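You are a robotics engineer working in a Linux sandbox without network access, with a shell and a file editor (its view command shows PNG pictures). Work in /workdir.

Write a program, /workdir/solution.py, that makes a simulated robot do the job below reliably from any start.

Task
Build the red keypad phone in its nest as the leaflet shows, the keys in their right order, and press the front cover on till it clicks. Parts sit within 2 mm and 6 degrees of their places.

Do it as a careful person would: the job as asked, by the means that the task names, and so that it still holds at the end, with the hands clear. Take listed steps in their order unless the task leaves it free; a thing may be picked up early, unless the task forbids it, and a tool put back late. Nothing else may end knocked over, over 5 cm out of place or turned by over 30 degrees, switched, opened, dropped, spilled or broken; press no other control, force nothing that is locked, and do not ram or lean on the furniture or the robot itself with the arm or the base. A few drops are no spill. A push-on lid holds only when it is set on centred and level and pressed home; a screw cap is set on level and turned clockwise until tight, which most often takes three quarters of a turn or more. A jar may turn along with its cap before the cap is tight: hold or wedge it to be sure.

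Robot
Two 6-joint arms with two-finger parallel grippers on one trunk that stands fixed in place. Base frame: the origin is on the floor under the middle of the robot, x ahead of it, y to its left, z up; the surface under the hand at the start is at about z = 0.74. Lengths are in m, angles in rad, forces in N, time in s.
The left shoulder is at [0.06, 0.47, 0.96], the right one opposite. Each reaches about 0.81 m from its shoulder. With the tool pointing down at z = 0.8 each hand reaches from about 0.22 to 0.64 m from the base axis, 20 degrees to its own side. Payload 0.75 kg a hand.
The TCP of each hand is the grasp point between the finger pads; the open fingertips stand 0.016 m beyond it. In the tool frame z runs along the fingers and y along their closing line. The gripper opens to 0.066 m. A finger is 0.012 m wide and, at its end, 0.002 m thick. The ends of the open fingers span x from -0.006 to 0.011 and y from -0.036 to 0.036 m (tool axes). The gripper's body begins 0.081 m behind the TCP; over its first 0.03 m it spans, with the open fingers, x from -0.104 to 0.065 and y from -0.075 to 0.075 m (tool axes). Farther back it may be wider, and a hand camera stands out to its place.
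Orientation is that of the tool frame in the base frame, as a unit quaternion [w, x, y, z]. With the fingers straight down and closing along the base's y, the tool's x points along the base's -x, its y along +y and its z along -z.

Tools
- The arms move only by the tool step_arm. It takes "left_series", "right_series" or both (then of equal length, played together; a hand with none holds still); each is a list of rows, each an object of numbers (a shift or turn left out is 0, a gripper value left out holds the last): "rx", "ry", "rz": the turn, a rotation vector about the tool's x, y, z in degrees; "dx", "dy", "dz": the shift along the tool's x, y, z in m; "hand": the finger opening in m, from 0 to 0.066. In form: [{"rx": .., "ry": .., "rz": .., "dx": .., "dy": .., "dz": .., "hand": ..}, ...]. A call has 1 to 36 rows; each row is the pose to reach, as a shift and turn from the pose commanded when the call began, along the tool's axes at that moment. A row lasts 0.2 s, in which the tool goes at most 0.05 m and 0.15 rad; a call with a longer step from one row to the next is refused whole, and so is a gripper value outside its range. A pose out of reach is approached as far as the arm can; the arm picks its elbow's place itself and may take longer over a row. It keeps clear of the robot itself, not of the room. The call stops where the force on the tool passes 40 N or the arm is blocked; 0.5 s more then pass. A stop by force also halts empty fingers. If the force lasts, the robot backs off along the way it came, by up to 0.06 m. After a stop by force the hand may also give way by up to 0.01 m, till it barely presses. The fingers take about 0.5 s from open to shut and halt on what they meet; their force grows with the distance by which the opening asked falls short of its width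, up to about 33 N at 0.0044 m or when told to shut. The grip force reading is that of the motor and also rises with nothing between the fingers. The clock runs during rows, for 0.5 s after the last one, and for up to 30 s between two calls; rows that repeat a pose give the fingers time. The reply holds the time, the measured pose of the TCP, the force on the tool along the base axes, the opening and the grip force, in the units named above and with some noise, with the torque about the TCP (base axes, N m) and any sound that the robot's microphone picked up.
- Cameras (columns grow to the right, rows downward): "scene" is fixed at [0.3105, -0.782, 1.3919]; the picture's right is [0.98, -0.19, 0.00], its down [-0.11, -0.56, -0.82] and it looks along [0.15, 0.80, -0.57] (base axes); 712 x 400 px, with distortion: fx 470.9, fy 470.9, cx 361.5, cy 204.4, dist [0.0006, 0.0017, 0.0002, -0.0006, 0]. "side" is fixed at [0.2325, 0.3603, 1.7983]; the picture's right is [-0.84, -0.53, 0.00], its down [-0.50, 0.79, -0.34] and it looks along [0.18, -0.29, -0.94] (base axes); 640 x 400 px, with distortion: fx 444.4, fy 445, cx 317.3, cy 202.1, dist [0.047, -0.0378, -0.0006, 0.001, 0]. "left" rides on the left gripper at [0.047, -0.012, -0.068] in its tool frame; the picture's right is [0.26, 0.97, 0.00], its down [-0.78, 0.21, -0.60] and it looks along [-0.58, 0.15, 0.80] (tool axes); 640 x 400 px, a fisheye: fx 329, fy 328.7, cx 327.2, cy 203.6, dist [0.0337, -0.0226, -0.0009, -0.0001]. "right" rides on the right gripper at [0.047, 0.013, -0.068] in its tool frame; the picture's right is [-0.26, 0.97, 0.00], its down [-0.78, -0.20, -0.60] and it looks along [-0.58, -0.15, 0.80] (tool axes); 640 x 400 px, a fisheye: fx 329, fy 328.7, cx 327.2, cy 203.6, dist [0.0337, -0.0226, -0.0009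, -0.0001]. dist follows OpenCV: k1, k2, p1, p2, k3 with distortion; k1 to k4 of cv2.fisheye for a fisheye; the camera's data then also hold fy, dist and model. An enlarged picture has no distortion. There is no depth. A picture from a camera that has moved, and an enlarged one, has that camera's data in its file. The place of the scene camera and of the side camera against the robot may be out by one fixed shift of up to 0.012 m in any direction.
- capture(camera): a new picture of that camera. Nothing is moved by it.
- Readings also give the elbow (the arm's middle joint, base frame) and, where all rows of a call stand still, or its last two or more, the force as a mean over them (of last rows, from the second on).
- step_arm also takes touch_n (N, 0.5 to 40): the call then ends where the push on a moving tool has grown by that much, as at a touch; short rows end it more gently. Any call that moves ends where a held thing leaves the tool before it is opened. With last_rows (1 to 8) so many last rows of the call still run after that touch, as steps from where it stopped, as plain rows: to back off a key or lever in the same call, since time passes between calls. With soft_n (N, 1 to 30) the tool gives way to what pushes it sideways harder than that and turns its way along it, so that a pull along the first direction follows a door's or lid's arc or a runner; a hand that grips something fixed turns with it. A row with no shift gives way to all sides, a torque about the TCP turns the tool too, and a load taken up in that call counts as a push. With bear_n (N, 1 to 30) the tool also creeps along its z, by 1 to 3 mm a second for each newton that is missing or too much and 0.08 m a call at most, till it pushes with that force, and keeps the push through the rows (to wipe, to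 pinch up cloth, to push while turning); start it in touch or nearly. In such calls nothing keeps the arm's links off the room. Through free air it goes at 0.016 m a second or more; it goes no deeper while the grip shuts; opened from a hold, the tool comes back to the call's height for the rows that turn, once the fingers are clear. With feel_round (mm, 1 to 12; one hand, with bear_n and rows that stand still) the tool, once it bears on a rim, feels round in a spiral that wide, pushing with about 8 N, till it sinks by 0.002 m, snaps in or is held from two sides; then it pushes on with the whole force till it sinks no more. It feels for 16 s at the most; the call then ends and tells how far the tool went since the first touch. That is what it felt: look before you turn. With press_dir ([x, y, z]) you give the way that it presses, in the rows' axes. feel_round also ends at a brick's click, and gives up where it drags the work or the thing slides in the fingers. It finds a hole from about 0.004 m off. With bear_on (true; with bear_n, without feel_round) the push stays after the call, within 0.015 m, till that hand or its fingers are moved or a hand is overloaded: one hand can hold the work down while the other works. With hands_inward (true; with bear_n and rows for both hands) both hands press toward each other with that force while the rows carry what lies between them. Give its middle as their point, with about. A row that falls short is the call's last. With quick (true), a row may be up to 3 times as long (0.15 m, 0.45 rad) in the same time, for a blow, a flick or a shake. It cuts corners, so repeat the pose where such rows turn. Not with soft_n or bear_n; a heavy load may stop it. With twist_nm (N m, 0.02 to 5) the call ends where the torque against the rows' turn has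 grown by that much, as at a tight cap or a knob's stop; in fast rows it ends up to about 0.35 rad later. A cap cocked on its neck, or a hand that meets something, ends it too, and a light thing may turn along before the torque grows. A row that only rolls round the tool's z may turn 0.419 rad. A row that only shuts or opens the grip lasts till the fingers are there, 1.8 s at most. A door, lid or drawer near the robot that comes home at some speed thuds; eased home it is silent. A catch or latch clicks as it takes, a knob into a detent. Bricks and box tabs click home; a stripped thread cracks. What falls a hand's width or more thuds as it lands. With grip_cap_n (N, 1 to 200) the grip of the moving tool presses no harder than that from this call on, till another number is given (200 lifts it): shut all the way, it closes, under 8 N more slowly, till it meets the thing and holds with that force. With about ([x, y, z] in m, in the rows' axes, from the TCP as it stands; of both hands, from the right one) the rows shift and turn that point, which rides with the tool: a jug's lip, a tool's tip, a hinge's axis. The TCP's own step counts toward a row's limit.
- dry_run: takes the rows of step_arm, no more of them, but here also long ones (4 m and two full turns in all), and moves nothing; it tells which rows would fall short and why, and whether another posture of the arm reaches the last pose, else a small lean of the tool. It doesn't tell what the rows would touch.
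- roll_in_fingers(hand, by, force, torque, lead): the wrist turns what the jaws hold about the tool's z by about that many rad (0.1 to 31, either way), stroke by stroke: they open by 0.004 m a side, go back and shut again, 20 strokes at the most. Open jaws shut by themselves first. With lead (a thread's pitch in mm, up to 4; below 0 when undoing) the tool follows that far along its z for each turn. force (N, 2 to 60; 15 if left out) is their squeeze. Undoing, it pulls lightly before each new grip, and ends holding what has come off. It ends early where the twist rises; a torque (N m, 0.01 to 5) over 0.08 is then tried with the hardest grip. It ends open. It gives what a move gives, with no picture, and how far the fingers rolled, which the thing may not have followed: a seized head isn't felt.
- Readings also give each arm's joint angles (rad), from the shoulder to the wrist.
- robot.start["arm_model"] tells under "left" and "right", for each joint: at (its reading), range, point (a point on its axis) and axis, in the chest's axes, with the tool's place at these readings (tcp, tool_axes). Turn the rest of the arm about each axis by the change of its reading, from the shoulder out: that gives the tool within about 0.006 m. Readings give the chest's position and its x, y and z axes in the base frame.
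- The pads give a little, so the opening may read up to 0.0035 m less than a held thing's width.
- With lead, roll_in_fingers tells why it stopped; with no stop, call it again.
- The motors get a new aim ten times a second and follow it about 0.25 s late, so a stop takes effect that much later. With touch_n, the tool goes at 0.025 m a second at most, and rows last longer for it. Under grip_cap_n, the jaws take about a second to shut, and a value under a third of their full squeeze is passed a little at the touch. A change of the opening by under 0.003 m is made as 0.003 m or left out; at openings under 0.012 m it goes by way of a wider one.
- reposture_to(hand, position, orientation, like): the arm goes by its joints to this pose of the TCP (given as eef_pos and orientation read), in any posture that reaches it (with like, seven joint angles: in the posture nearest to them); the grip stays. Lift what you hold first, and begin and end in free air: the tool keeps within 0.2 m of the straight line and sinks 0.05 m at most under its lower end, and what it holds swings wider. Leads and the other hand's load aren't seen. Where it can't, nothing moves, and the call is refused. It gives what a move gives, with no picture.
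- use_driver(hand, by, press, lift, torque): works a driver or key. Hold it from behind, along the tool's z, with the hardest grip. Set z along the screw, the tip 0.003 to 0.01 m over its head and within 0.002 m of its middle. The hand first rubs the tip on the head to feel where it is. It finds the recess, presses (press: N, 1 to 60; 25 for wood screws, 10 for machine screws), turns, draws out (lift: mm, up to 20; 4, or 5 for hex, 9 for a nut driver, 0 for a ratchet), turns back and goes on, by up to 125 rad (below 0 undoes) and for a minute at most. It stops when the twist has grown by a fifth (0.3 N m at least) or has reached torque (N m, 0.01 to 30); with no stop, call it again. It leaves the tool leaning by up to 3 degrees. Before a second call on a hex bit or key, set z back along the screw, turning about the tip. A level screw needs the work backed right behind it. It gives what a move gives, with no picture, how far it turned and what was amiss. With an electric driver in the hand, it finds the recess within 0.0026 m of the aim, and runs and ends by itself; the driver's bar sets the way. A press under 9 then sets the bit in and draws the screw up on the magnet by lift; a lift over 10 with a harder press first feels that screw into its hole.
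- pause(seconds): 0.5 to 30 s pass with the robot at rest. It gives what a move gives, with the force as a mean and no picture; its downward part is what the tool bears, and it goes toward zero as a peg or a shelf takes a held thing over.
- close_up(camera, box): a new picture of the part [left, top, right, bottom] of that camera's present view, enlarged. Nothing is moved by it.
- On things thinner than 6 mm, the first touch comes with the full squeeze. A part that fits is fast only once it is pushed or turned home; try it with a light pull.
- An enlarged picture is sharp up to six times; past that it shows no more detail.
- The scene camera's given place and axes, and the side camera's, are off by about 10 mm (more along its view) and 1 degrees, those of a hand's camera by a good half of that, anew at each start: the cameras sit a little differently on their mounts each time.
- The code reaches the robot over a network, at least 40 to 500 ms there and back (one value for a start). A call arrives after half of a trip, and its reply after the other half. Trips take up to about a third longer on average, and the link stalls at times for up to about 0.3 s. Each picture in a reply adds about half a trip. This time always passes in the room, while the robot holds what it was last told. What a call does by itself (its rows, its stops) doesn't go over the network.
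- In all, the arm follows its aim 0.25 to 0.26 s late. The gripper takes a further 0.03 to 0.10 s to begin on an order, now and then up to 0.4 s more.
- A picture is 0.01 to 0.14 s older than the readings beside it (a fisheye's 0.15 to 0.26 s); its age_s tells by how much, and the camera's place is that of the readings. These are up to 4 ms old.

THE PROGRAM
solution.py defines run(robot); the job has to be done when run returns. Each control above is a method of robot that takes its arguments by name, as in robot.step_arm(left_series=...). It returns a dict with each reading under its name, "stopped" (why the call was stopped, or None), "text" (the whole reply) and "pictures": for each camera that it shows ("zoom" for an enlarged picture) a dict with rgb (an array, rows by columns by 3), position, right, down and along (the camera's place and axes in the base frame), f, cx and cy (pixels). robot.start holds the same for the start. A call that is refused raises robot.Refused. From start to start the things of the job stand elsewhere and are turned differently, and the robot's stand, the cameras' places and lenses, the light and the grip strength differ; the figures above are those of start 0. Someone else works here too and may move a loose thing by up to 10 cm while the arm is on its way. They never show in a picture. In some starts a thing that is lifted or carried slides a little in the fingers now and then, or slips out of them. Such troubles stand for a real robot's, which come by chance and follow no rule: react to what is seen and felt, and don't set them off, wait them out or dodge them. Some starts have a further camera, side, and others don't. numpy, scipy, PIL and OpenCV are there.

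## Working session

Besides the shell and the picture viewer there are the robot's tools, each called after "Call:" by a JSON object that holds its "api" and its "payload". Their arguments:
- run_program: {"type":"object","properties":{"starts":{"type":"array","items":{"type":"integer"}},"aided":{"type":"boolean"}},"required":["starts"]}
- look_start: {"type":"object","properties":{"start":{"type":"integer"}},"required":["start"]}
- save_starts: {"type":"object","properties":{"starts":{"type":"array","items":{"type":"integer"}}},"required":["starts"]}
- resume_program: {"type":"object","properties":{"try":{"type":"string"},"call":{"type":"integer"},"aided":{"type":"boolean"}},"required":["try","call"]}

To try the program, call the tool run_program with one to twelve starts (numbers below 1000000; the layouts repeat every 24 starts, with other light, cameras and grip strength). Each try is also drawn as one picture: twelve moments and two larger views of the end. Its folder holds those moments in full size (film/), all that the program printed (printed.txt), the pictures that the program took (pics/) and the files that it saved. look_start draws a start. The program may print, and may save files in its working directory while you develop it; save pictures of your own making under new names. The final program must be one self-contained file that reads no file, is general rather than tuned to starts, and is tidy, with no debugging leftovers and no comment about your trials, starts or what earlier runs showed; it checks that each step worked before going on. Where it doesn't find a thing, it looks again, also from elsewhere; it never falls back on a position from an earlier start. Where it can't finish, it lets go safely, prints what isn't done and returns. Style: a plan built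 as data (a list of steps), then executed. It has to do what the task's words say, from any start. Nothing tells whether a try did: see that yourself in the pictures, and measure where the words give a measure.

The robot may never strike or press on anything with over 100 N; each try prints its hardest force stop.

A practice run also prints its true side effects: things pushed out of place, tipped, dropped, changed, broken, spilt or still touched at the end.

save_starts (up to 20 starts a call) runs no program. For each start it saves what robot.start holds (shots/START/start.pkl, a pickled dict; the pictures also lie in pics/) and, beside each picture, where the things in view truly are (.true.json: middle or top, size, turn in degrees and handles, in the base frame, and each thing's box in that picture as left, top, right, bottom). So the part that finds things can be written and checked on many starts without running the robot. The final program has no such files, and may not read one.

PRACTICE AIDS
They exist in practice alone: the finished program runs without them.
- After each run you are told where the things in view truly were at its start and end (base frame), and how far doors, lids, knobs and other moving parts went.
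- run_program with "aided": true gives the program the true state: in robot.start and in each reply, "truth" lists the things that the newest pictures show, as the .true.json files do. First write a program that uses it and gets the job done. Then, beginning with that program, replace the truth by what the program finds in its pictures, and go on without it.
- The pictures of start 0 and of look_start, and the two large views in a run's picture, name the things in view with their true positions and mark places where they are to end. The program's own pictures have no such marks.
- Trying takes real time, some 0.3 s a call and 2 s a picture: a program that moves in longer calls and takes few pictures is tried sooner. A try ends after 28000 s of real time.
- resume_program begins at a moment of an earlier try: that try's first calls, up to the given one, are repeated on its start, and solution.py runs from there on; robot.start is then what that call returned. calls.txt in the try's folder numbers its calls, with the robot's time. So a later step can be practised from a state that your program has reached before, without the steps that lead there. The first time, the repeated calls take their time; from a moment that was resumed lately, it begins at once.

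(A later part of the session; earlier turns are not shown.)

```bash
cd /workdir; ls; ls dev src; wc -l src/*.py solution.py; cat dev/x7.py; cat dev/build.sh
```

```text
__pycache__
dev
pics
runs
shots
solution.py
src
start0
dev:
a1.py
a2.py
a3.py
a4.py
a5.py
a6.py
an1.py
an2.py
an3.py
an4.py
an5.py
boot.pkl
boot.py
build.sh
c1.py
c2.py
c3.py
c4.py
c5.py
cal1.pkl
cal1.py
cal2.py
cal3.pkl
cal3.py
e.py
e1.py
e2.py
e3.py
e4.py
e5.py
e6.py
e7.py
ed.py
eng.py
fing.py
fp.py
fr1.py
g1.py
g2.py
h1.py
h2.py
h3.py
holds.py
hook.py
i1.py
i2.py
i3.py
i4.py
j1.py
j2.py
j3.py
j4.py
klib.py
layouts.pkl
lg.sh
lib.py
lr.sh
mk.sh
models.py
mont.py
mp.py
ov.py
p1.py
p2.py
p3.py
p4.py
par.json
plot.py
pm.py
rv.py
s1.py
s2.py
sh.py
sm.sh
t.py
t1.py
t2.py
t3.py
t4.py
t5.py
t6.py
t7.py
t8.py
tab.py
v.png
v0.png
v1.png
v2.png
x1.py
x2.py
x3.py
x4.py
x5.py
x6.py
x7.py

src:
1_geometry.py
2_models.py
3_vision.py
4_arm.py
5_finding.py
6_planner.py
7_job.py
8_run.py
   180 src/1_geometry.py
   282 src/2_models.py
   482 src/3_vision.py
   537 src/4_arm.py
   154 src/5_finding.py
   342 src/6_planner.py
   505 src/7_job.py
    83 src/8_run.py
  2738 solution.py
  5303 total
def run(robot):
    robot=Proxy(robot)
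    try:
        w=Workplace(robot); w.calibrate('right')
        global side_for; side_for=lambda p:'right'
        T={TRUE[t['name']]:np.array(t['centre']) for t in robot.start['truth'] if t['name'] in TRUE}
        far=max((n for n in T if 'row' in n),key=lambda n:np.linalg.norm((T[n]-SHOULDER['right'])[:2]))
        for name,times in (('display',2),(far,1),('front cover',1)):
            log('===== 0',name,'(')
            w.remember(name,w.look_round(name,T[name]))
            for k in range(times+1):
                if not w.loose[name] or not w.inspect(name,w.loose[name][0]) and not any(w.inspect(name,g) for g in w.look_round(name,T[name])[:2]): break
                if k==times: break
                seen=w.loose[name][0]; h=Handling(w,SEATS[name]); pl=Planner(w,h.step); log(' DRAG',*[x*1e3 for x in pl.dragging(seen.pose)])
                try: h.drag(pl,seen)
                except Trouble as e: log(' RESULT failed',e)
    except Exception: log(traceback.format_exc()); print(traceback.format_exc()[-600:])
    log('END cpu %.0f'%time.process_time())
#!/bin/bash
cat /workdir/src/*.py "$@" > /workdir/solution.py
```

```bash
cd /workdir; cat src/7_job.py
```

```text
# ---------------------------------------------------------------- the plan

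@dataclass
class Seat:
    """Put a part on its support, at this place in the support's frame, between guides this tall.

    It is let go with this gap over them, and only when it is this near along its own x and y. All in mm.
    """
    part: str
    support: str
    at: tuple
    guide: float
    near: tuple = (0.5, 0.5)
    gap: float = 1.0


@dataclass
class Press:
    """Press a seated part home at these points (mm, in its frame)."""
    part: str
    points: tuple


KEY_ROW = {"guide": 2.4, "near": (0.55, 0.3), "gap": 1.6}
PLAN = [
    Seat("back shell", "nest", (0, 0, NEST_TOP + 1.45), 3.0, (1.1, 1.0)),
    Seat("motor", "back shell", (14.5, 34, SHELL_FLOOR), 2.7),
    Seat("speaker", "back shell", (-10.5, 34, SHELL_FLOOR), 2.7),
    Seat("battery", "back shell", (0, -18, SHELL_FLOOR), 2.7, (0.6, 0.6)),
    Seat("board", "back shell", (0, 0, BOARD_SEAT), 4.9, (0.7, 0.6)),
    Seat("earpiece", "board", (0, 52.4, BOARD_TOP), 2.0, (0.45, 0.45)),
    Seat("display", "board", (0, 27, BOARD_TOP), 2.0),
    Seat("key frame", "board", (0, -27, BOARD_TOP), 3.7, (0.6, 0.6)),
    Seat("call row", "key frame", (0, 25, 0), **KEY_ROW),
    Seat("row 123", "key frame", (0, 14, 0), **KEY_ROW),
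    Seat("row 456", "key frame", (0, 3, 0), **KEY_ROW),
    Seat("row 789", "key frame", (0, -8, 0), **KEY_ROW),
    Seat("row *0#", "key frame", (0, -19, 0), **KEY_ROW),
    Seat("front cover", "back shell", (0, 0, SHELL_RIM + 0.9), 1.7, (0.7, 0.6)),
    Press("front cover", ((0, 9.5), (0, 49), (0, -57)))]
SEATS = {step.part: step for step in PLAN if isinstance(step, Seat)}


def place_in_nest(name):
    return np.zeros(3) if name == "nest" else place_in_nest(SEATS[name].support) + SEATS[name].at


@functools.cache
def phone_of(*names):
    """The nest with these parts in their seats, as one shape."""
    return assembled([(NEST, np.zeros(3))] + [(SHAPES[name], place_in_nest(name)) for name in names])


# ---------------------------------------------------------------- the workplace

TABLE_HEIGHT = 0.74
OVERVIEWS = ((0.45, 0.1, 25), (0.45, 0.1, 55), (0.48, 0.22, 25), (0.42, 0.02, 35))
NEST_VIEWS = (((0, 0, 1), 2.2), ((-0.7, 0, 1), -0.8), ((0, 0.7, 1), 0.7), ((-0.5, 0.5, 1), -2.4),
              ((-0.6, -0.3, 1), 0.8), ((0.3, 0.5, 1), 2.4), ((-0.9, 0.2, 1), 2.6))
WORK_AREA = (np.array([0.24, -0.44]), np.array([0.76, 0.55]))
SURVEY_SLANTS = ((0, 0, 1), (-0.4, 0.3, 1), (-0.3, -0.4, 1))
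PHONE_DOUBT = spread(1.5 * MM, 0.5 * DEG)
SEATED_DOUBT = spread(0.7 * MM, 2 * DEG)
SUPPORT_DOUBT = spread(np.array([0.7, 0.7, 0.3]) * MM, np.array([0.3, 0.3, 0.8]) * DEG)


def side_for(point):
    return "left" if point[1] > -0.02 else "right"


def corner_gap(shape, first, second):
    """How far the corners of a shape in one pose are from those in another, sideways and upward."""
    gaps = carry(second, shape.corners) - carry(first, shape.corners)
    return np.array([np.linalg.norm(gaps[:, :2], axis=1).max(), np.abs(gaps[:, 2]).max()])


def overlapping(first, second):
    """Whether of two (shape, pose) pairs one has its middle within the other's outline."""
    return any((np.abs((inverse(place) @ other)[:2, 3]) < shape.size[:2] / 2).all()
               for (shape, place), (_, other) in ((first, second), (second, first)))


class Workplace:
    """The arms, the table, the nest and the parts, as far as they have been measured."""

    def __init__(self, robot):
        self.table = Table(TABLE_HEIGHT)
        self.arms = {side: Arm(robot, side, self.table) for side in ("right", "left")}
        self.calibration = Calibration(list(self.arms.values()))
        self.nest = self.active = None
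        self.seated, self.pressed, self.loose, self.overviews = [], [], {}, []
        self.blamed = {name: [] for name in SEATS}
        self.unseen = {}
        self.surveys = self.misses = 0

    def use(self, side):
        """The arm on this side, with the other one out of its way."""
        if self.active != side:
            self.arms["left" if side == "right" else "right"].park()
            self.active = side
        return self.arms[side]

    @property
    def phone(self):
        return phone_of(*self.seated)

    def seat_of(self, name):
        return self.nest @ pose(None, place_in_nest(name) * MM)

    def is_in_seat(self, name, seen, lenience=1.0):
        shape = SHAPES[name]
        tolerance = np.array([2 * MM, np.clip(0.62 * SEATS[name].guide, 1.25, 2) * MM + 0.008 * shape.radius])
        seat = self.seat_of(name)
        return (corner_gap(shape, seat, squared_up(name, seen, seat).pose) < lenience * tolerance).all()

    def note_seated(self, name):
        self.seated.append(name)
        self.remember(name, [])

    def unseat(self, name):
        self.seated.remove(name)
        self.remember(name, [Estimate(self.seat_of(name), SEATED_DOUBT)])

    def shift_in(self, picture, name, place):
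        """The frame that moves the known phone, and above all a part's support, onto that in a picture.

        The part itself is at this place, where it hides some of the phone.
        """
        view, support = copy.copy(picture), SEATS[name].support
        view.hiding = [(SHAPES[name], place), *picture.hiding]
        seen = fit(view, self.phone, Estimate(self.nest, PHONE_DOUBT), camera_doubt=NO_DOUBT)
        shift = seen.pose @ inverse(self.nest) if seen.score > 0.4 else np.eye(4)
        if support not in self.seated:
            return shift
        number = self.seated.index(support)
        view.hiding += [(SHAPES[later], shift @ self.seat_of(later)) for later in self.seated[number + 1:]]
        seen = fit(view, SHAPES[support], Estimate(shift @ self.seat_of(support), SUPPORT_DOUBT),
                   [(phone_of(*self.seated[:number]), shift @ self.nest)], NO_DOUBT)
        return seen.pose @ inverse(self.seat_of(support)) if seen.score > 0.45 else shift

    def review(self, pictures, newest):
        """Take back the uncovered parts that two pictures no longer show in their seats."""
        things = [(SHAPES[name], self.seat_of(name)) for name in self.seated] + [newest]
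        for number, name in enumerate(list(self.seated)):
            if not any(overlapping(things[number], later) for later in things[number + 1:]):
                guess = Estimate(self.seat_of(name), SEATED_DOUBT)
                behind = [(phone_of(*(other for other in self.seated if other != name)), self.nest), newest]
                sightings = [fit(picture, SHAPES[name], guess, behind) for picture in pictures]
                sure = max(conviction(picture, name, seen) for picture, seen in zip(pictures, sightings))
                if sure <= 0 or not self.is_in_seat(name, fused(*sightings), 1.25):
                    self.unseat(name)

    def loose_things(self, but=None):
        return [(SHAPES[name], places[0].pose) for name, places in self.loose.items() if places and name != but]

    def remember(self, name, places):
        self.loose[name] = places
        self.table.furnish(self.loose_things())

    def sight_nest(self, arm, picture, known):
        guesses = [Estimate(self.calibration.nest, spread(0.004, 2 * DEG))] if known else []
        for attempt in range(2):
            seen = max((recognise(picture, {"nest": NEST}, guess)[1] for guess in guesses),
                       key=lambda estimate: estimate.score, default=None)
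            if seen and seen.score > 0.5 and (seen.pose[:3, 1] @ self.calibration.nest[:3, 1] > 0.9
                                              or not self.calibration.has_nest):
                if not self.calibration.has_nest:
                    self.calibration.guess_nest(seen.pose, TABLE_HEIGHT)
                self.calibration.add(arm, picture, seen, of_nest=True)
                return True
            guesses = search(picture, NEST, "top", TABLE_HEIGHT)
        return False

    def calibrate(self, side):
        arm, sign = self.use(side), 1 if side == "left" else -1
        fingers_seen = nest_seen = False
        for number, (x, y, lean) in enumerate(OVERVIEWS):
            if number >= 2 and fingers_seen and nest_seen:
                break
            arm.go(joints_at(side, tool_pose([x, y * sign, TABLE_HEIGHT + 0.24], np.pi, lean * DEG)), WIDE_OPEN)
            fingers_seen = fingers_seen or self.calibration.add_fingers(arm)
            picture = arm.photo()
            nest_seen |= self.sight_nest(arm, picture, nest_seen)
            self.overviews.append(picture)
        if not (fingers_seen and nest_seen):
            raise Trouble("the %s camera does not find the nest and its own fingers" % side)
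        self.table.redraw(self.overviews)
        self.table.find_leaflet(self.calibration.nest)
        sights = 0
        for (x, y, z), spin in NEST_VIEWS:
            picture = arm.look(self.calibration.nest[:3, 3], 0.19, 0.1, (x, y * sign, z), spin * sign)
            sights += self.sight_nest(arm, picture, True)
        if sights < 4:
            raise Trouble("the %s arm could not be calibrated" % side)
        self.nest = self.calibration.nest
        self.table.height = self.nest[2, 3]

    def survey(self):
        """Picture all of the work area that is not known to be bare, and find the loose parts in it."""
        table, pictures = self.table, []
        slant = SURVEY_SLANTS[self.surveys % len(SURVEY_SLANTS)]
        spots = np.mgrid[tuple(slice(low, high, 0.008) for low, high in zip(*WORK_AREA))].reshape(2, -1).T
        spots = np.column_stack([spots, np.full(len(spots), table.height)])
        spots = spots[table.terrain(~widened(table.nest | (table.leaflet > 0), 0.012)).at(spots)]
        if self.surveys:
            table.bare[:] = False
        while len(spots := spots[~table.terrain(table.bare).at(spots)]):
            first = spots[np.argmax(spots[:, 1] * (1 if self.active == "left" or not pictures else -1))]
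            near = np.linalg.norm(spots - first, axis=1) < 0.11
            aim = spots[near].mean(axis=0)
            pictures.append(self.use(side_for(aim)).look(aim, 0.22, 0.125, slant))
            shown = table.terrain(~widened(~table.note(pictures[-1]), 0.02)).at(spots)
            spots = spots[~shown & (np.linalg.norm(spots - first, axis=1) > 0.03)]
        if not self.surveys:
            table.redraw(self.overviews + pictures)
            table.find_leaflet(self.nest)
        self.surveys += 1
        self.loose = self.find(pictures, [name for name in SEATS if name not in self.seated], {})
        table.furnish(self.loose_things())

    def find(self, pictures, names, known, phone=()):
        return {name: [squared_up(name, seen, self.seat_of(name)) for seen in places]
                for name, places in find_parts(pictures, names, known, self.table, phone).items()}

    def inspect(self, name, guess):
        """Look closely from two sides, other ones after each miss, at what lies near a guess. True if it is the part."""
        centre, radius = middle_of(name, guess), SHAPES[name].radius
        if on_nest := self.table.terrain(self.table.nest).at(centre):
            centre, radius = (centre + carry(self.nest, UP * 0.02)) / 2, max(radius, 0.05)
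        arm = self.use(side_for(centre))
        inward = unit((SHOULDER[arm.side] - centre) * (1, 1, 0))
        across = about_z(self.misses * 65 * DEG) @ np.cross(UP, inward)
        pictures = [arm.look(centre, 0.135 + 0.5 * radius, radius + 0.025, UP + 0.15 * inward + aside * across)
                    for aside in (-0.45, 0.45)]
        for picture in pictures:
            if on_nest:
                picture.move(inverse(self.shift_in(picture, name, guess.pose)))
            self.table.note(picture)
        sure, member, seen = study(pictures, name, guess.loosened(1.5 * MM, 3 * DEG), self.table.height,
                                   [(self.phone, self.nest)])
        if sure <= 0 or not rests_near(member, seen, self.table.height):
            self.misses += 1
            return False
        self.misses = 0
        if face_up(seen.pose) != "top":
            member = name
        if member not in self.seated:
            self.remember(member, [squared_up(member, seen, guess.pose)])
            if on_nest:
                self.review(pictures, (SHAPES[member], seen.pose))
        return member == name

    def look_round(self, name, centre):
        """Where a part may be that has gone from a place."""
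        arm = self.use(side_for(centre))
        pictures = [arm.look(centre + (x, y, 0), 0.22, 0.125) for x, y in ((-0.05, -0.05), (-0.05, 0.05), (0.04, 0))]
        for picture in pictures:
            self.table.note(picture)
        known = {other: places[0] for other, places in self.loose.items() if places and other != name}
        return self.find(pictures, [name], known, [(self.phone, self.nest)]).get(name, [])

    def locate(self, name):
        """A part's estimate, from a close look; it is searched for, farther and farther afield, if need be."""
        last = self.loose.get(name, [])[:1]

        def guesses():
            yield from self.loose.get(name, [])[:3]
            for seen in last:
                yield from self.look_round(name, middle_of(name, seen))[:3] + last
            for _ in SURVEY_SLANTS:
                self.survey()
                yield from self.loose.get(name, [])[:3] + self.look_round(name, self.nest[:3, 3])[:3]

        if not any(self.inspect(name, guess) for guess in guesses()):
            self.remember(name, last)
            raise Trouble("the %s is not to be found" % name)
        return self.loose[name][0]


# ---------------------------------------------------------------- handling the parts

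GRIP_FORCE = 14
HOLD_DOUBT = (1.0 * MM, 3 * DEG)
MOVES_PER_PART = 10
LOOKS = 4
DRAG_DEPTH = 0.014

# How far a part may have slid and turned in the fingers, and how much better that has to fit a picture.
SLIPS = ((0.01 * MM, 0.01 * DEG, 0.0), (0.5 * MM, 0.8 * DEG, 0.12), (1.5 * MM, 3 * DEG, 0.2), (4 * MM, 12 * DEG, 0.3))
SWINGS, SWUNG = np.array([-50, -25, 25, 50]) * DEG, (4 * MM, 12 * DEG, 0.42)
SURE_HOLD, FAIR_HOLD, UNKNOWN_HOLD = 0.5, 0.35, 0.15


class Handling:
    """Brings one part from wherever it lies into its seat."""

    def __init__(self, place, step):
        self.place, self.step, self.name, self.shape = place, step, step.part, SHAPES[step.part]
        self.arm = self.held = self.width = None
        self.lifted = False

    def photo(self, guess, least_radius=0.0):
        return self.arm.photo(middle_of(self.name, guess), max(self.shape.radius + 0.01, least_radius))

    def sight(self, guess):
        """The part near a guess, in a new picture. If it is missed twice in one place, it is taken to show too poorly."""
        picture, behind = self.photo(guess), [(self.place.phone, self.place.nest)]

        def sureness(seen):
            return max(conviction(picture, self.name, seen), (seen.score - 0.55) / 2)

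        seen = fit(picture, self.shape, guess, behind, start=guess.loosened(1 * MM, 0))
        if sureness(seen) < 0.35:
            wider = guess.loosened(4 * MM, 12 * DEG)
            other = fit(picture, self.shape, wider, behind)
            seen = other if sureness(other) > max(1.3 * sureness(seen), 0) else seen
        if sureness(seen) > 0:
            return squared_up(self.name, seen, guess.pose)
        before, self.place.unseen[self.name] = self.place.unseen.get(self.name), guess
        if before is None or np.linalg.norm(middle_of(self.name, guess) - middle_of(self.name, before)) > 2.5 * MM:
            raise Lost("the %s is not where it was" % self.name)
        return guess

    def is_holding(self):
        return self.arm.opening > max(self.width - 3 * MM, 0.5 * self.width)

    def note_hold(self, held):
        self.held, self.arm.load = held, carry(held.pose, self.shape.corners)

    def measure_hold(self, picture, holds, slips, shift=np.eye(4)):
        """Find which of these poses the part has in the tool's frame, or how it has slipped from one."""
        if not self.is_holding():
            raise Lost("the %s is not in the fingers" % self.name)
        tool, behind = self.arm.tool, [(self.place.phone, shift @ self.place.nest)]

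        def account(hold, slide, roll, handicap):
            guess = Estimate(tool @ hold, spread(slide, roll))
            start = guess.loosened(min(3 * slide, 1.5 * MM), min(3 * roll, 2 * DEG))
            seen = squared_up(self.name, fit(picture, self.shape, guess, behind, NO_DOUBT, start=start), guess.pose)
            risen = (middle_of(self.name, seen) - middle_of(self.name, guess))[2]
            turned = np.linalg.norm(difference(guess.pose, seen.pose)[3:])
            return seen.score - handicap - 0.12 * max(risen / MM - 0.5, 0) - 0.01 * turned / DEG, seen

        accounts = [account(hold, *slip) for hold in holds for slip in slips]
        if max(seen.score for _, seen in accounts) < SURE_HOLD:
            accounts += [account(turned_about(TIP, about_y(angle)) @ holds[-1], *SWUNG) for angle in SWINGS]
        self.note_hold(max(accounts, key=lambda pair: pair[0])[1].moved(inverse(tool)))

    def sight_phone(self):
        """Check the hold in a new picture, and return how far the phone seems shifted there."""
        held = self.held.moved(self.arm.tool)
        picture = self.photo(held, 0.05)
        shift = self.place.shift_in(picture, self.name, held.pose)
        self.measure_hold(picture, [self.held.pose], SLIPS, shift)
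        if self.held.score < UNKNOWN_HOLD:
            raise Trouble("the %s cannot be made out in the fingers" % self.name)
        return shift

    def reach_for(self, move, seen):
        """Bring the open fingers down beside the part; return its estimate and the tool pose aimed at."""
        arm, grasp = self.place.use(move.arm.side), move.grasp
        tool = seen.pose @ grasp.hold
        away = unit(UP - tool[:3, 1] * tool[2, 1])
        hover = arm.solve(shifted(tool, away * HOVER))
        arm.go(arm.solve(shifted(tool, UP * HOVER)) if hover is None else hover, WIDE_OPEN)
        seen = self.sight(seen.loosened(0.6 * MM, 0.4 * DEG))
        self.place.loose[self.name] = [seen]
        if corner_gap(self.shape, tool @ inverse(grasp.hold), seen.pose).max() > 5 * MM:
            raise Lost("the %s has moved" % self.name)
        tool, table = seen.pose @ grasp.hold, self.place.table.height_under(self.shape, seen.pose)
        arm.slide(shifted(tool, away * 0.01), move.opening)
        tips = finger_points(move.opening, (0,))
        lowest = 0.0 if grasp.ledge else carry(tool, tips)[:, 2].min() - table
        if lowest < 0.9 * MM:
            short = arm.land(shifted(tool, -UP * lowest), tips, min(1.0 * MM, (move.opening - grasp.width) / 4))
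        else:
            arm.settle(shifted(tool, away * 0.008), tips, np.array([1.3, 1.3, 2.8]) * MM)
            arm.slide(shifted(tool, away * 0.5 * MM))
            short = -arm.settle(tool, tips, np.array([1.0, 1.0, 0.65]) * MM)[2]
        if short > 2.8 * MM:
            raise Trouble("the fingers do not get down beside the %s" % self.name)
        return seen, tool

    def pick(self, move, seen):
        arm, grasp = self.arm, move.grasp
        seen, aimed = self.reach_for(move, seen)
        self.width = grasp.width
        arm.grip(0.0, grip_cap_n=GRIP_FORCE)
        self.width, centred = arm.opening + 0.8 * MM, carry(inverse(aimed) @ arm.tool, TIP) * (0, 1, 0)
        self.note_hold(seen.moved(shifted(inverse(arm.tool), centred)))
        if not -3.5 * MM - 0.2 * grasp.room < self.width - grasp.width < 3 * MM + grasp.room:
            raise Trouble("the fingers have missed the %s" % self.name)
        self.lifted = True
        arm.slide(shifted(arm.tool, UP * HOVER))
        holds = [self.held.pose] + ([] if grasp.square is None else [inverse(grasp.square)])
        self.measure_hold(self.photo(self.held.moved(arm.tool)), holds, SLIPS[1:])
        self.place.table.vacate(self.shape, seen.pose)

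    def let_go(self):
        """Open the fingers a little and draw them away upward."""
        arm = self.arm
        if self.held is not None:
            self.place.loose[self.name] = [self.held.moved(arm.tool).loosened(*HOLD_DOUBT)]
        self.held, self.lifted, arm.load = None, False, np.zeros((0, 3))
        if self.width is not None:
            arm.grip(max(arm.opening, self.width) + RELEASE)
        arm.swing(TIP, 8 * MM)
        arm.slide(shifted(arm.tool, UP * HOVER))

    def grasp(self):
        return Grasp(inverse(self.held.pose), self.width)

    def carry_over(self, target):
        """Bring the held part to hover over a target."""
        joints = self.arm.solve(shifted(target @ inverse(self.held.pose), UP * HOVER))
        if joints is None:
            raise Trouble("the %s cannot be put down as it is held" % self.name)
        self.arm.go(joints)

    def put_on_table(self, planner, target):
        self.carry_over(target)
        goal = shifted(target @ inverse(self.held.pose), UP * max(-planner.finger_room(self.grasp(), target), 0))
        self.arm.land(goal, self.arm.load, 4 * MM)
        self.arm.relax()
        self.let_go()

    def put_in_seat(self, planner, target):
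        """Hold the part just over its guides, and let it slip in once pictures and readings agree that it is true."""
        arm, goal = self.arm, None
        tolerance = np.append(np.array(self.step.near) * MM, 0.9 * MM + 0.004 * self.shape.radius)
        self.carry_over(target)
        arm.slide(shifted(planner.release_over(self.grasp(), target) @ inverse(self.held.pose), UP * 6 * MM))
        for look in range(LOOKS):
            before, shift = goal, self.sight_phone()
            goal = shift @ planner.release_over(self.grasp(), target) @ inverse(self.held.pose)
            if not look:
                arm.slide(shifted(goal, UP * 1.5 * MM))
                arm.settle(goal, arm.load, 1.6 * tolerance, yaw_of(target))
                continue
            arm.settle(goal, arm.load, tolerance, yaw_of(target), steady=True)
            if (np.abs((carry(goal, arm.load) - carry(before, arm.load)) @ target[:3, :3]) < 1.2 * tolerance).all():
                break
        if (np.abs((carry(goal, arm.load) - carry(arm.tool, arm.load)) @ target[:3, :3]) > 4 * tolerance).any():
            arm.slide(shifted(arm.tool, UP * HOVER))
            raise Trouble("the %s cannot be brought over its seat" % self.name)
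        self.let_go()

    def drag(self, planner, seen):
        """Press the shut fingertips on the part and draw it over the mat toward the robot."""
        spot, way = planner.dragging(seen.pose)
        arm, tool, edge = planner.touching(spot, (-50, -45, -35, -25, 15, 25, 35), 0.0)
        self.place.use(arm.side).go(arm.solve(shifted(tool, UP * HOVER)), 0.0)
        self.place.loose[self.name] = [seen.moved(pose(None, 0.6 * way)).loosened(*HOLD_DOUBT)]
        with contextlib.suppress(Stopped):
            arm.land(tool, edge[None], 1.5 * MM)
            pressed = shifted(arm.tool, -UP * DRAG_DEPTH)
            arm.follow([joints_at(arm.side, shifted(pressed, way * share)) for share in np.linspace(0, 1, 6)], pace=0.1)
        arm.swing(edge, 8 * MM)
        arm.slide(shifted(arm.tool, UP * HOVER))

    def recover(self, planner):
        """Free the hand after a trouble; what it has lifted is set down on the table."""
        arm = self.arm
        for _ in range(3 * self.lifted):
            with contextlib.suppress(Trouble):
                arm.grip(0.0)
                if self.is_holding():
                    return self.put_on_table(planner, planner.anywhere(arm, self.grasp()))
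                fall = np.median(planner.gaps(carry(arm.tool, arm.load))) - self.shape.size[2] / 2
                self.held.pose = inverse(arm.tool) @ shifted(arm.tool @ self.held.pose, -UP * fall)
            if not (self.lifted and self.is_holding()):
                break
        return self.let_go()

    def move(self, seen):
        """Make one move with the part from where it was seen: into its seat, or to a better place on the table."""
        blamed = self.place.blamed[self.name]
        if len(blamed) >= MOVES_PER_PART:
            raise Trouble("the %s could not be seated" % self.name)
        planner = Planner(self.place, self.step)
        move = planner.best_move(seen.pose, blamed)
        if move.cost == np.inf:
            blamed.append((np.eye(4), 0.0))
            self.drag(planner, seen)
            return
        self.arm = move.arm
        try:
            self.pick(move, seen)
            put = planner.move_as_held(self.arm, self.grasp(), move.to_seat and self.held.score > FAIR_HOLD)
            (self.put_in_seat if put.to_seat else self.put_on_table)(planner, put.target)
            blamed.append((move.grasp.hold, 0.7))
        except Trouble as trouble:
            blamed.append((move.grasp.hold, 0.0 if isinstance(trouble, Lost) and not self.lifted else 4.0))
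            self.recover(planner)

    def advance(self):
        """Look where the part is, and unless that is its seat or another has left its own, move it."""
        place = self.place
        seated, seen = len(place.seated), place.locate(self.name)
        if place.is_in_seat(self.name, seen):
            place.note_seated(self.name)
        elif len(place.seated) == seated:
            self.move(seen)
```

Call:
{"api": "run_program", "payload": {"starts": [2,9,13,17,7], "aided": true}}

```text
start 2: the program ran to its end; ended at 245 s after 143 calls; force stops 0; side effects: none; picture: runs/036_start2/film.png
truly, at the start (base frame, m): red back shell middle [0.353, 0.219, 0.746], turned -13.0 degrees; white battery middle [0.547, 0.154, 0.743], turned -126.0 degrees; ringer speaker middle [0.49, 0.232, 0.753], turned -90.0 degrees; vibration motor middle [0.49, 0.282, 0.753], turned -90.0 degrees; keypad board middle [0.697, 0.319, 0.747], turned -83.0 degrees; small display middle [0.627, -0.07, 0.751], turned -91.0 degrees; earpiece middle [0.491, 0.337, 0.753], turned -88.0 degrees; key frame middle [0.537, -0.108, 0.75], turned -92.0 degrees; call key row middle [0.701, -0.149, 0.743], turned -89.0 degrees; key row one to three middle [0.393, -0.069, 0.743], turned -121.0 degrees; key row four to six middle [0.557, -0.252, 0.743], turned -108.0 degrees; key row seven to nine middle [0.672, -0.1, 0.743], turned -81.0 degrees; star key row middle [0.416, -0.169, 0.743], turned -80.0 degrees; red front cover middle [0.632, -0.3, 0.744], turned 166.0 degrees
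truly, at the end (base frame, m): red back shell middle [0.353, 0.219, 0.746], turned -13.0 degrees; white battery middle [0.547, 0.154, 0.743], turned -126.0 degrees; ringer speaker middle [0.49, 0.232, 0.753], turned -90.0 degrees; vibration motor middle [0.49, 0.282, 0.753], turned -90.0 degrees; keypad board middle [0.697, 0.319, 0.747], turned -83.0 degrees; small display middle [0.619, -0.071, 0.75], turned -97.0 degrees; earpiece middle [0.491, 0.337, 0.753], turned -88.0 degrees; key frame middle [0.51, -0.118, 0.748], turned -106.0 degrees; call key row middle [0.702, -0.149, 0.743], turned -90.0 degrees; key row one to three middle [0.393, -0.069, 0.743], turned -121.0 degrees; key row four to six middle [0.556, -0.251, 0.743], turned -104.0 degrees; key row seven to nine middle [0.672, -0.1, 0.743], turned -81.0 degrees; star key row middle [0.416, -0.169, 0.743], turned -80.0 degrees; red front cover middle [0.553, -0.292, 0.747], turned 1.0 degrees; leaflet middle [0.818, 0.046, 0.873], turned -90.0 degrees

start 9: the program ran to its end; ended at 267 s after 154 calls; force stops 0; side effects: none; picture: runs/036_start9/film.png
truly, at the start (base frame, m): red back shell middle [0.328, 0.03, 0.746], turned 7.0 degrees; white battery middle [0.502, 0.157, 0.743], turned -89.0 degrees; ringer speaker middle [0.49, 0.232, 0.753], turned -90.0 degrees; vibration motor middle [0.49, 0.282, 0.753], turned -90.0 degrees; keypad board middle [0.572, 0.385, 0.747], turned -60.0 degrees; small display middle [0.658, -0.075, 0.749], turned -111.0 degrees; earpiece middle [0.49, 0.332, 0.753], turned -90.0 degrees; key frame middle [0.42, -0.07, 0.741], turned -66.0 degrees; call key row middle [0.599, -0.143, 0.743], turned -83.0 degrees; key row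 one to three middle [0.38, -0.174, 0.743], turned -104.0 degrees; key row four to six middle [0.68, -0.195, 0.743], turned -97.0 degrees; key row seven to nine middle [0.634, -0.198, 0.751], turned -97.0 degrees; star key row middle [0.554, -0.157, 0.751], turned -88.0 degrees; red front cover middle [0.699, -0.296, 0.744], turned -61.0 degrees
truly, at the end (base frame, m): red back shell middle [0.328, 0.03, 0.746], turned 7.0 degrees; white battery middle [0.502, 0.157, 0.743], turned -89.0 degrees; ringer speaker middle [0.49, 0.232, 0.753], turned -90.0 degrees; vibration motor middle [0.49, 0.282, 0.753], turned -90.0 degrees; keypad board middle [0.572, 0.385, 0.747], turned -60.0 degrees; small display middle [0.654, -0.078, 0.753], turned -104.0 degrees; key frame middle [0.42, -0.07, 0.741], turned -66.0 degrees; call key row middle [0.597, -0.144, 0.743], turned -82.0 degrees; key row one to three middle [0.38, -0.174, 0.743], turned -104.0 degrees; key row four to six middle [0.68, -0.194, 0.743], turned -101.0 degrees; key row seven to nine middle [0.634, -0.198, 0.751], turned -97.0 degrees; star key row middle [0.554, -0.157, 0.751], turned -88.0 degrees; red front cover middle [0.694, -0.287, 0.744], turned -53.0 degrees

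start 13: the program ran to its end; ended at 266 s after 136 calls; force stops 0; side effects: none; picture: runs/036_start13/film.png
truly, at the start (base frame, m): red back shell middle [0.359, 0.06, 0.746], turned -26.0 degrees; white battery middle [0.579, 0.283, 0.754], turned -91.0 degrees; ringer speaker middle [0.49, 0.282, 0.753], turned -90.0 degrees; vibration motor middle [0.49, 0.332, 0.753], turned -90.0 degrees; keypad board middle [0.592, 0.407, 0.752], turned -86.0 degrees; small display middle [0.622, -0.016, 0.75], turned -99.0 degrees; earpiece middle [0.49, 0.383, 0.753], turned -90.0 degrees; key frame middle [0.492, -0.052, 0.75], turned -91.0 degrees; call key row middle [0.608, -0.127, 0.754], turned -95.0 degrees; key row one to three middle [0.487, -0.125, 0.754], turned -96.0 degrees; key row four to six middle [0.68, -0.147, 0.743], turned -85.0 degrees; key row seven to nine middle [0.571, -0.105, 0.75], turned -92.0 degrees; star key row middle [0.432, -0.127, 0.743], turned -119.0 degrees; red front cover middle [0.642, -0.233, 0.744], turned -80.0 degrees
truly, at the end (base frame, m): red back shell middle [0.359, 0.06, 0.746], turned -26.0 degrees; white battery middle [0.579, 0.283, 0.754], turned -91.0 degrees; ringer speaker middle [0.49, 0.282, 0.753], turned -90.0 degrees; keypad board middle [0.592, 0.407, 0.752], turned -86.0 degrees; small display middle [0.618, -0.022, 0.75], turned -107.0 degrees; earpiece middle [0.49, 0.383, 0.753], turned -90.0 degrees; key frame middle [0.492, -0.052, 0.75], turned -91.0 degrees; call key row middle [0.608, -0.127, 0.754], turned -95.0 degrees; key row one to three middle [0.487, -0.125, 0.754], turned -96.0 degrees; key row four to six middle [0.684, -0.148, 0.743], turned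 -96.0 degrees; key row seven to nine middle [0.571, -0.105, 0.75], turned -92.0 degrees; star key row middle [0.432, -0.127, 0.743], turned -119.0 degrees; red front cover middle [0.647, -0.243, 0.744], turned -90.0 degrees; leaflet middle [0.781, 0.118, 0.873], turned -94.0 degrees

start 17: the program ran to its end; ended at 231 s after 133 calls; force stops 0; side effects: none; picture: runs/036_start17/film.png
truly, at the start (base frame, m): red back shell middle [0.339, 0.23, 0.746], turned 161.0 degrees; white battery middle [0.623, 0.218, 0.743], turned -130.0 degrees; ringer speaker middle [0.49, 0.282, 0.753], turned -90.0 degrees; vibration motor middle [0.49, 0.332, 0.753], turned -90.0 degrees; keypad board middle [0.58, 0.439, 0.743], turned -120.0 degrees; small display middle [0.641, -0.04, 0.753], turned -96.0 degrees; earpiece middle [0.49, 0.382, 0.753], turned -90.0 degrees; key frame middle [0.452, -0.057, 0.741], turned -74.0 degrees; call key row middle [0.53, -0.184, 0.743], turned -62.0 degrees; key row one to three middle [0.383, -0.118, 0.743], turned -52.0 degrees; key row four to six middle [0.615, -0.192, 0.743], turned -103.0 degrees; key row seven to nine middle [0.578, -0.089, 0.743], turned -87.0 degrees; star key row middle [0.625, -0.129, 0.754], turned -100.0 degrees; red front cover middle [0.622, -0.316, 0.744], turned -72.0 degrees
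truly, at the end (base frame, m): red back shell middle [0.339, 0.23, 0.746], turned 161.0 degrees; white battery middle [0.623, 0.218, 0.743], turned -130.0 degrees; ringer speaker middle [0.49, 0.282, 0.753], turned -90.0 degrees; vibration motor middle [0.49, 0.332, 0.753], turned -90.0 degrees; keypad board middle [0.58, 0.439, 0.743], turned -120.0 degrees; small display middle [0.637, -0.056, 0.75], turned -91.0 degrees; earpiece middle [0.49, 0.382, 0.753], turned -90.0 degrees; key frame middle [0.452, -0.057, 0.741], turned -74.0 degrees; call key row middle [0.53, -0.184, 0.743], turned -62.0 degrees; key row one to three middle [0.383, -0.118, 0.743], turned -52.0 degrees; key row four to six middle [0.615, -0.192, 0.743], turned -103.0 degrees; key row seven to nine middle [0.577, -0.089, 0.743], turned -87.0 degrees; star key row middle [0.604, -0.145, 0.752], turned -89.0 degrees; red front cover middle [0.626, -0.314, 0.744], turned -71.0 degrees; blue holder jaw middle [0.525, -0.768, 0.748], turned 180.0 degrees

start 7: the program ran to its end; ended at 296 s after 139 calls; force stops 0; side effects: none; picture: runs/036_start7/film.png
truly, at the start (base frame, m): red back shell middle [0.358, 0.077, 0.746], turned -57.0 degrees; white battery middle [0.566, 0.136, 0.743], turned -94.0 degrees; ringer speaker middle [0.491, 0.228, 0.753], turned -90.0 degrees; vibration motor middle [0.49, 0.282, 0.753], turned -90.0 degrees; keypad board middle [0.589, 0.305, 0.749], turned -96.0 degrees; small display middle [0.629, -0.1, 0.753], turned -101.0 degrees; earpiece middle [0.49, 0.332, 0.753], turned -90.0 degrees; key frame middle [0.484, -0.086, 0.748], turned -96.0 degrees; call key row middle [0.606, -0.21, 0.745], turned -90.0 degrees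; key row one to three middle [0.421, -0.113, 0.743], turned -77.0 degrees; key row four to six middle [0.684, -0.125, 0.743], turned -111.0 degrees; key row seven to nine middle [0.474, -0.212, 0.743], turned -95.0 degrees; star key row middle [0.515, -0.182, 0.754], turned -87.0 degrees; red front cover middle [0.732, -0.258, 0.744], turned 59.0 degrees
truly, at the end (base frame, m): red back shell middle [0.358, 0.077, 0.746], turned -57.0 degrees; white battery middle [0.566, 0.136, 0.743], turned -94.0 degrees; ringer speaker middle [0.491, 0.228, 0.753], turned -90.0 degrees; vibration motor middle [0.49, 0.282, 0.753], turned -90.0 degrees; keypad board middle [0.589, 0.305, 0.749], turned -96.0 degrees; small display middle [0.616, -0.103, 0.749], turned -86.0 degrees; earpiece middle [0.49, 0.332, 0.753], turned -90.0 degrees; key frame middle [0.484, -0.086, 0.748], turned -96.0 degrees; call key row middle [0.606, -0.21, 0.745], turned -90.0 degrees; key row one to three middle [0.421, -0.113, 0.743], turned -77.0 degrees; key row four to six middle [0.684, -0.125, 0.743], turned -111.0 degrees; key row seven to nine middle [0.474, -0.212, 0.743], turned -95.0 degrees; star key row middle [0.515, -0.182, 0.754], turned -87.0 degrees; red front cover middle [0.729, -0.267, 0.744], turned 50.0 degrees; leaflet middle [0.805, 0.128, 0.873], turned -94.0 degrees
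```

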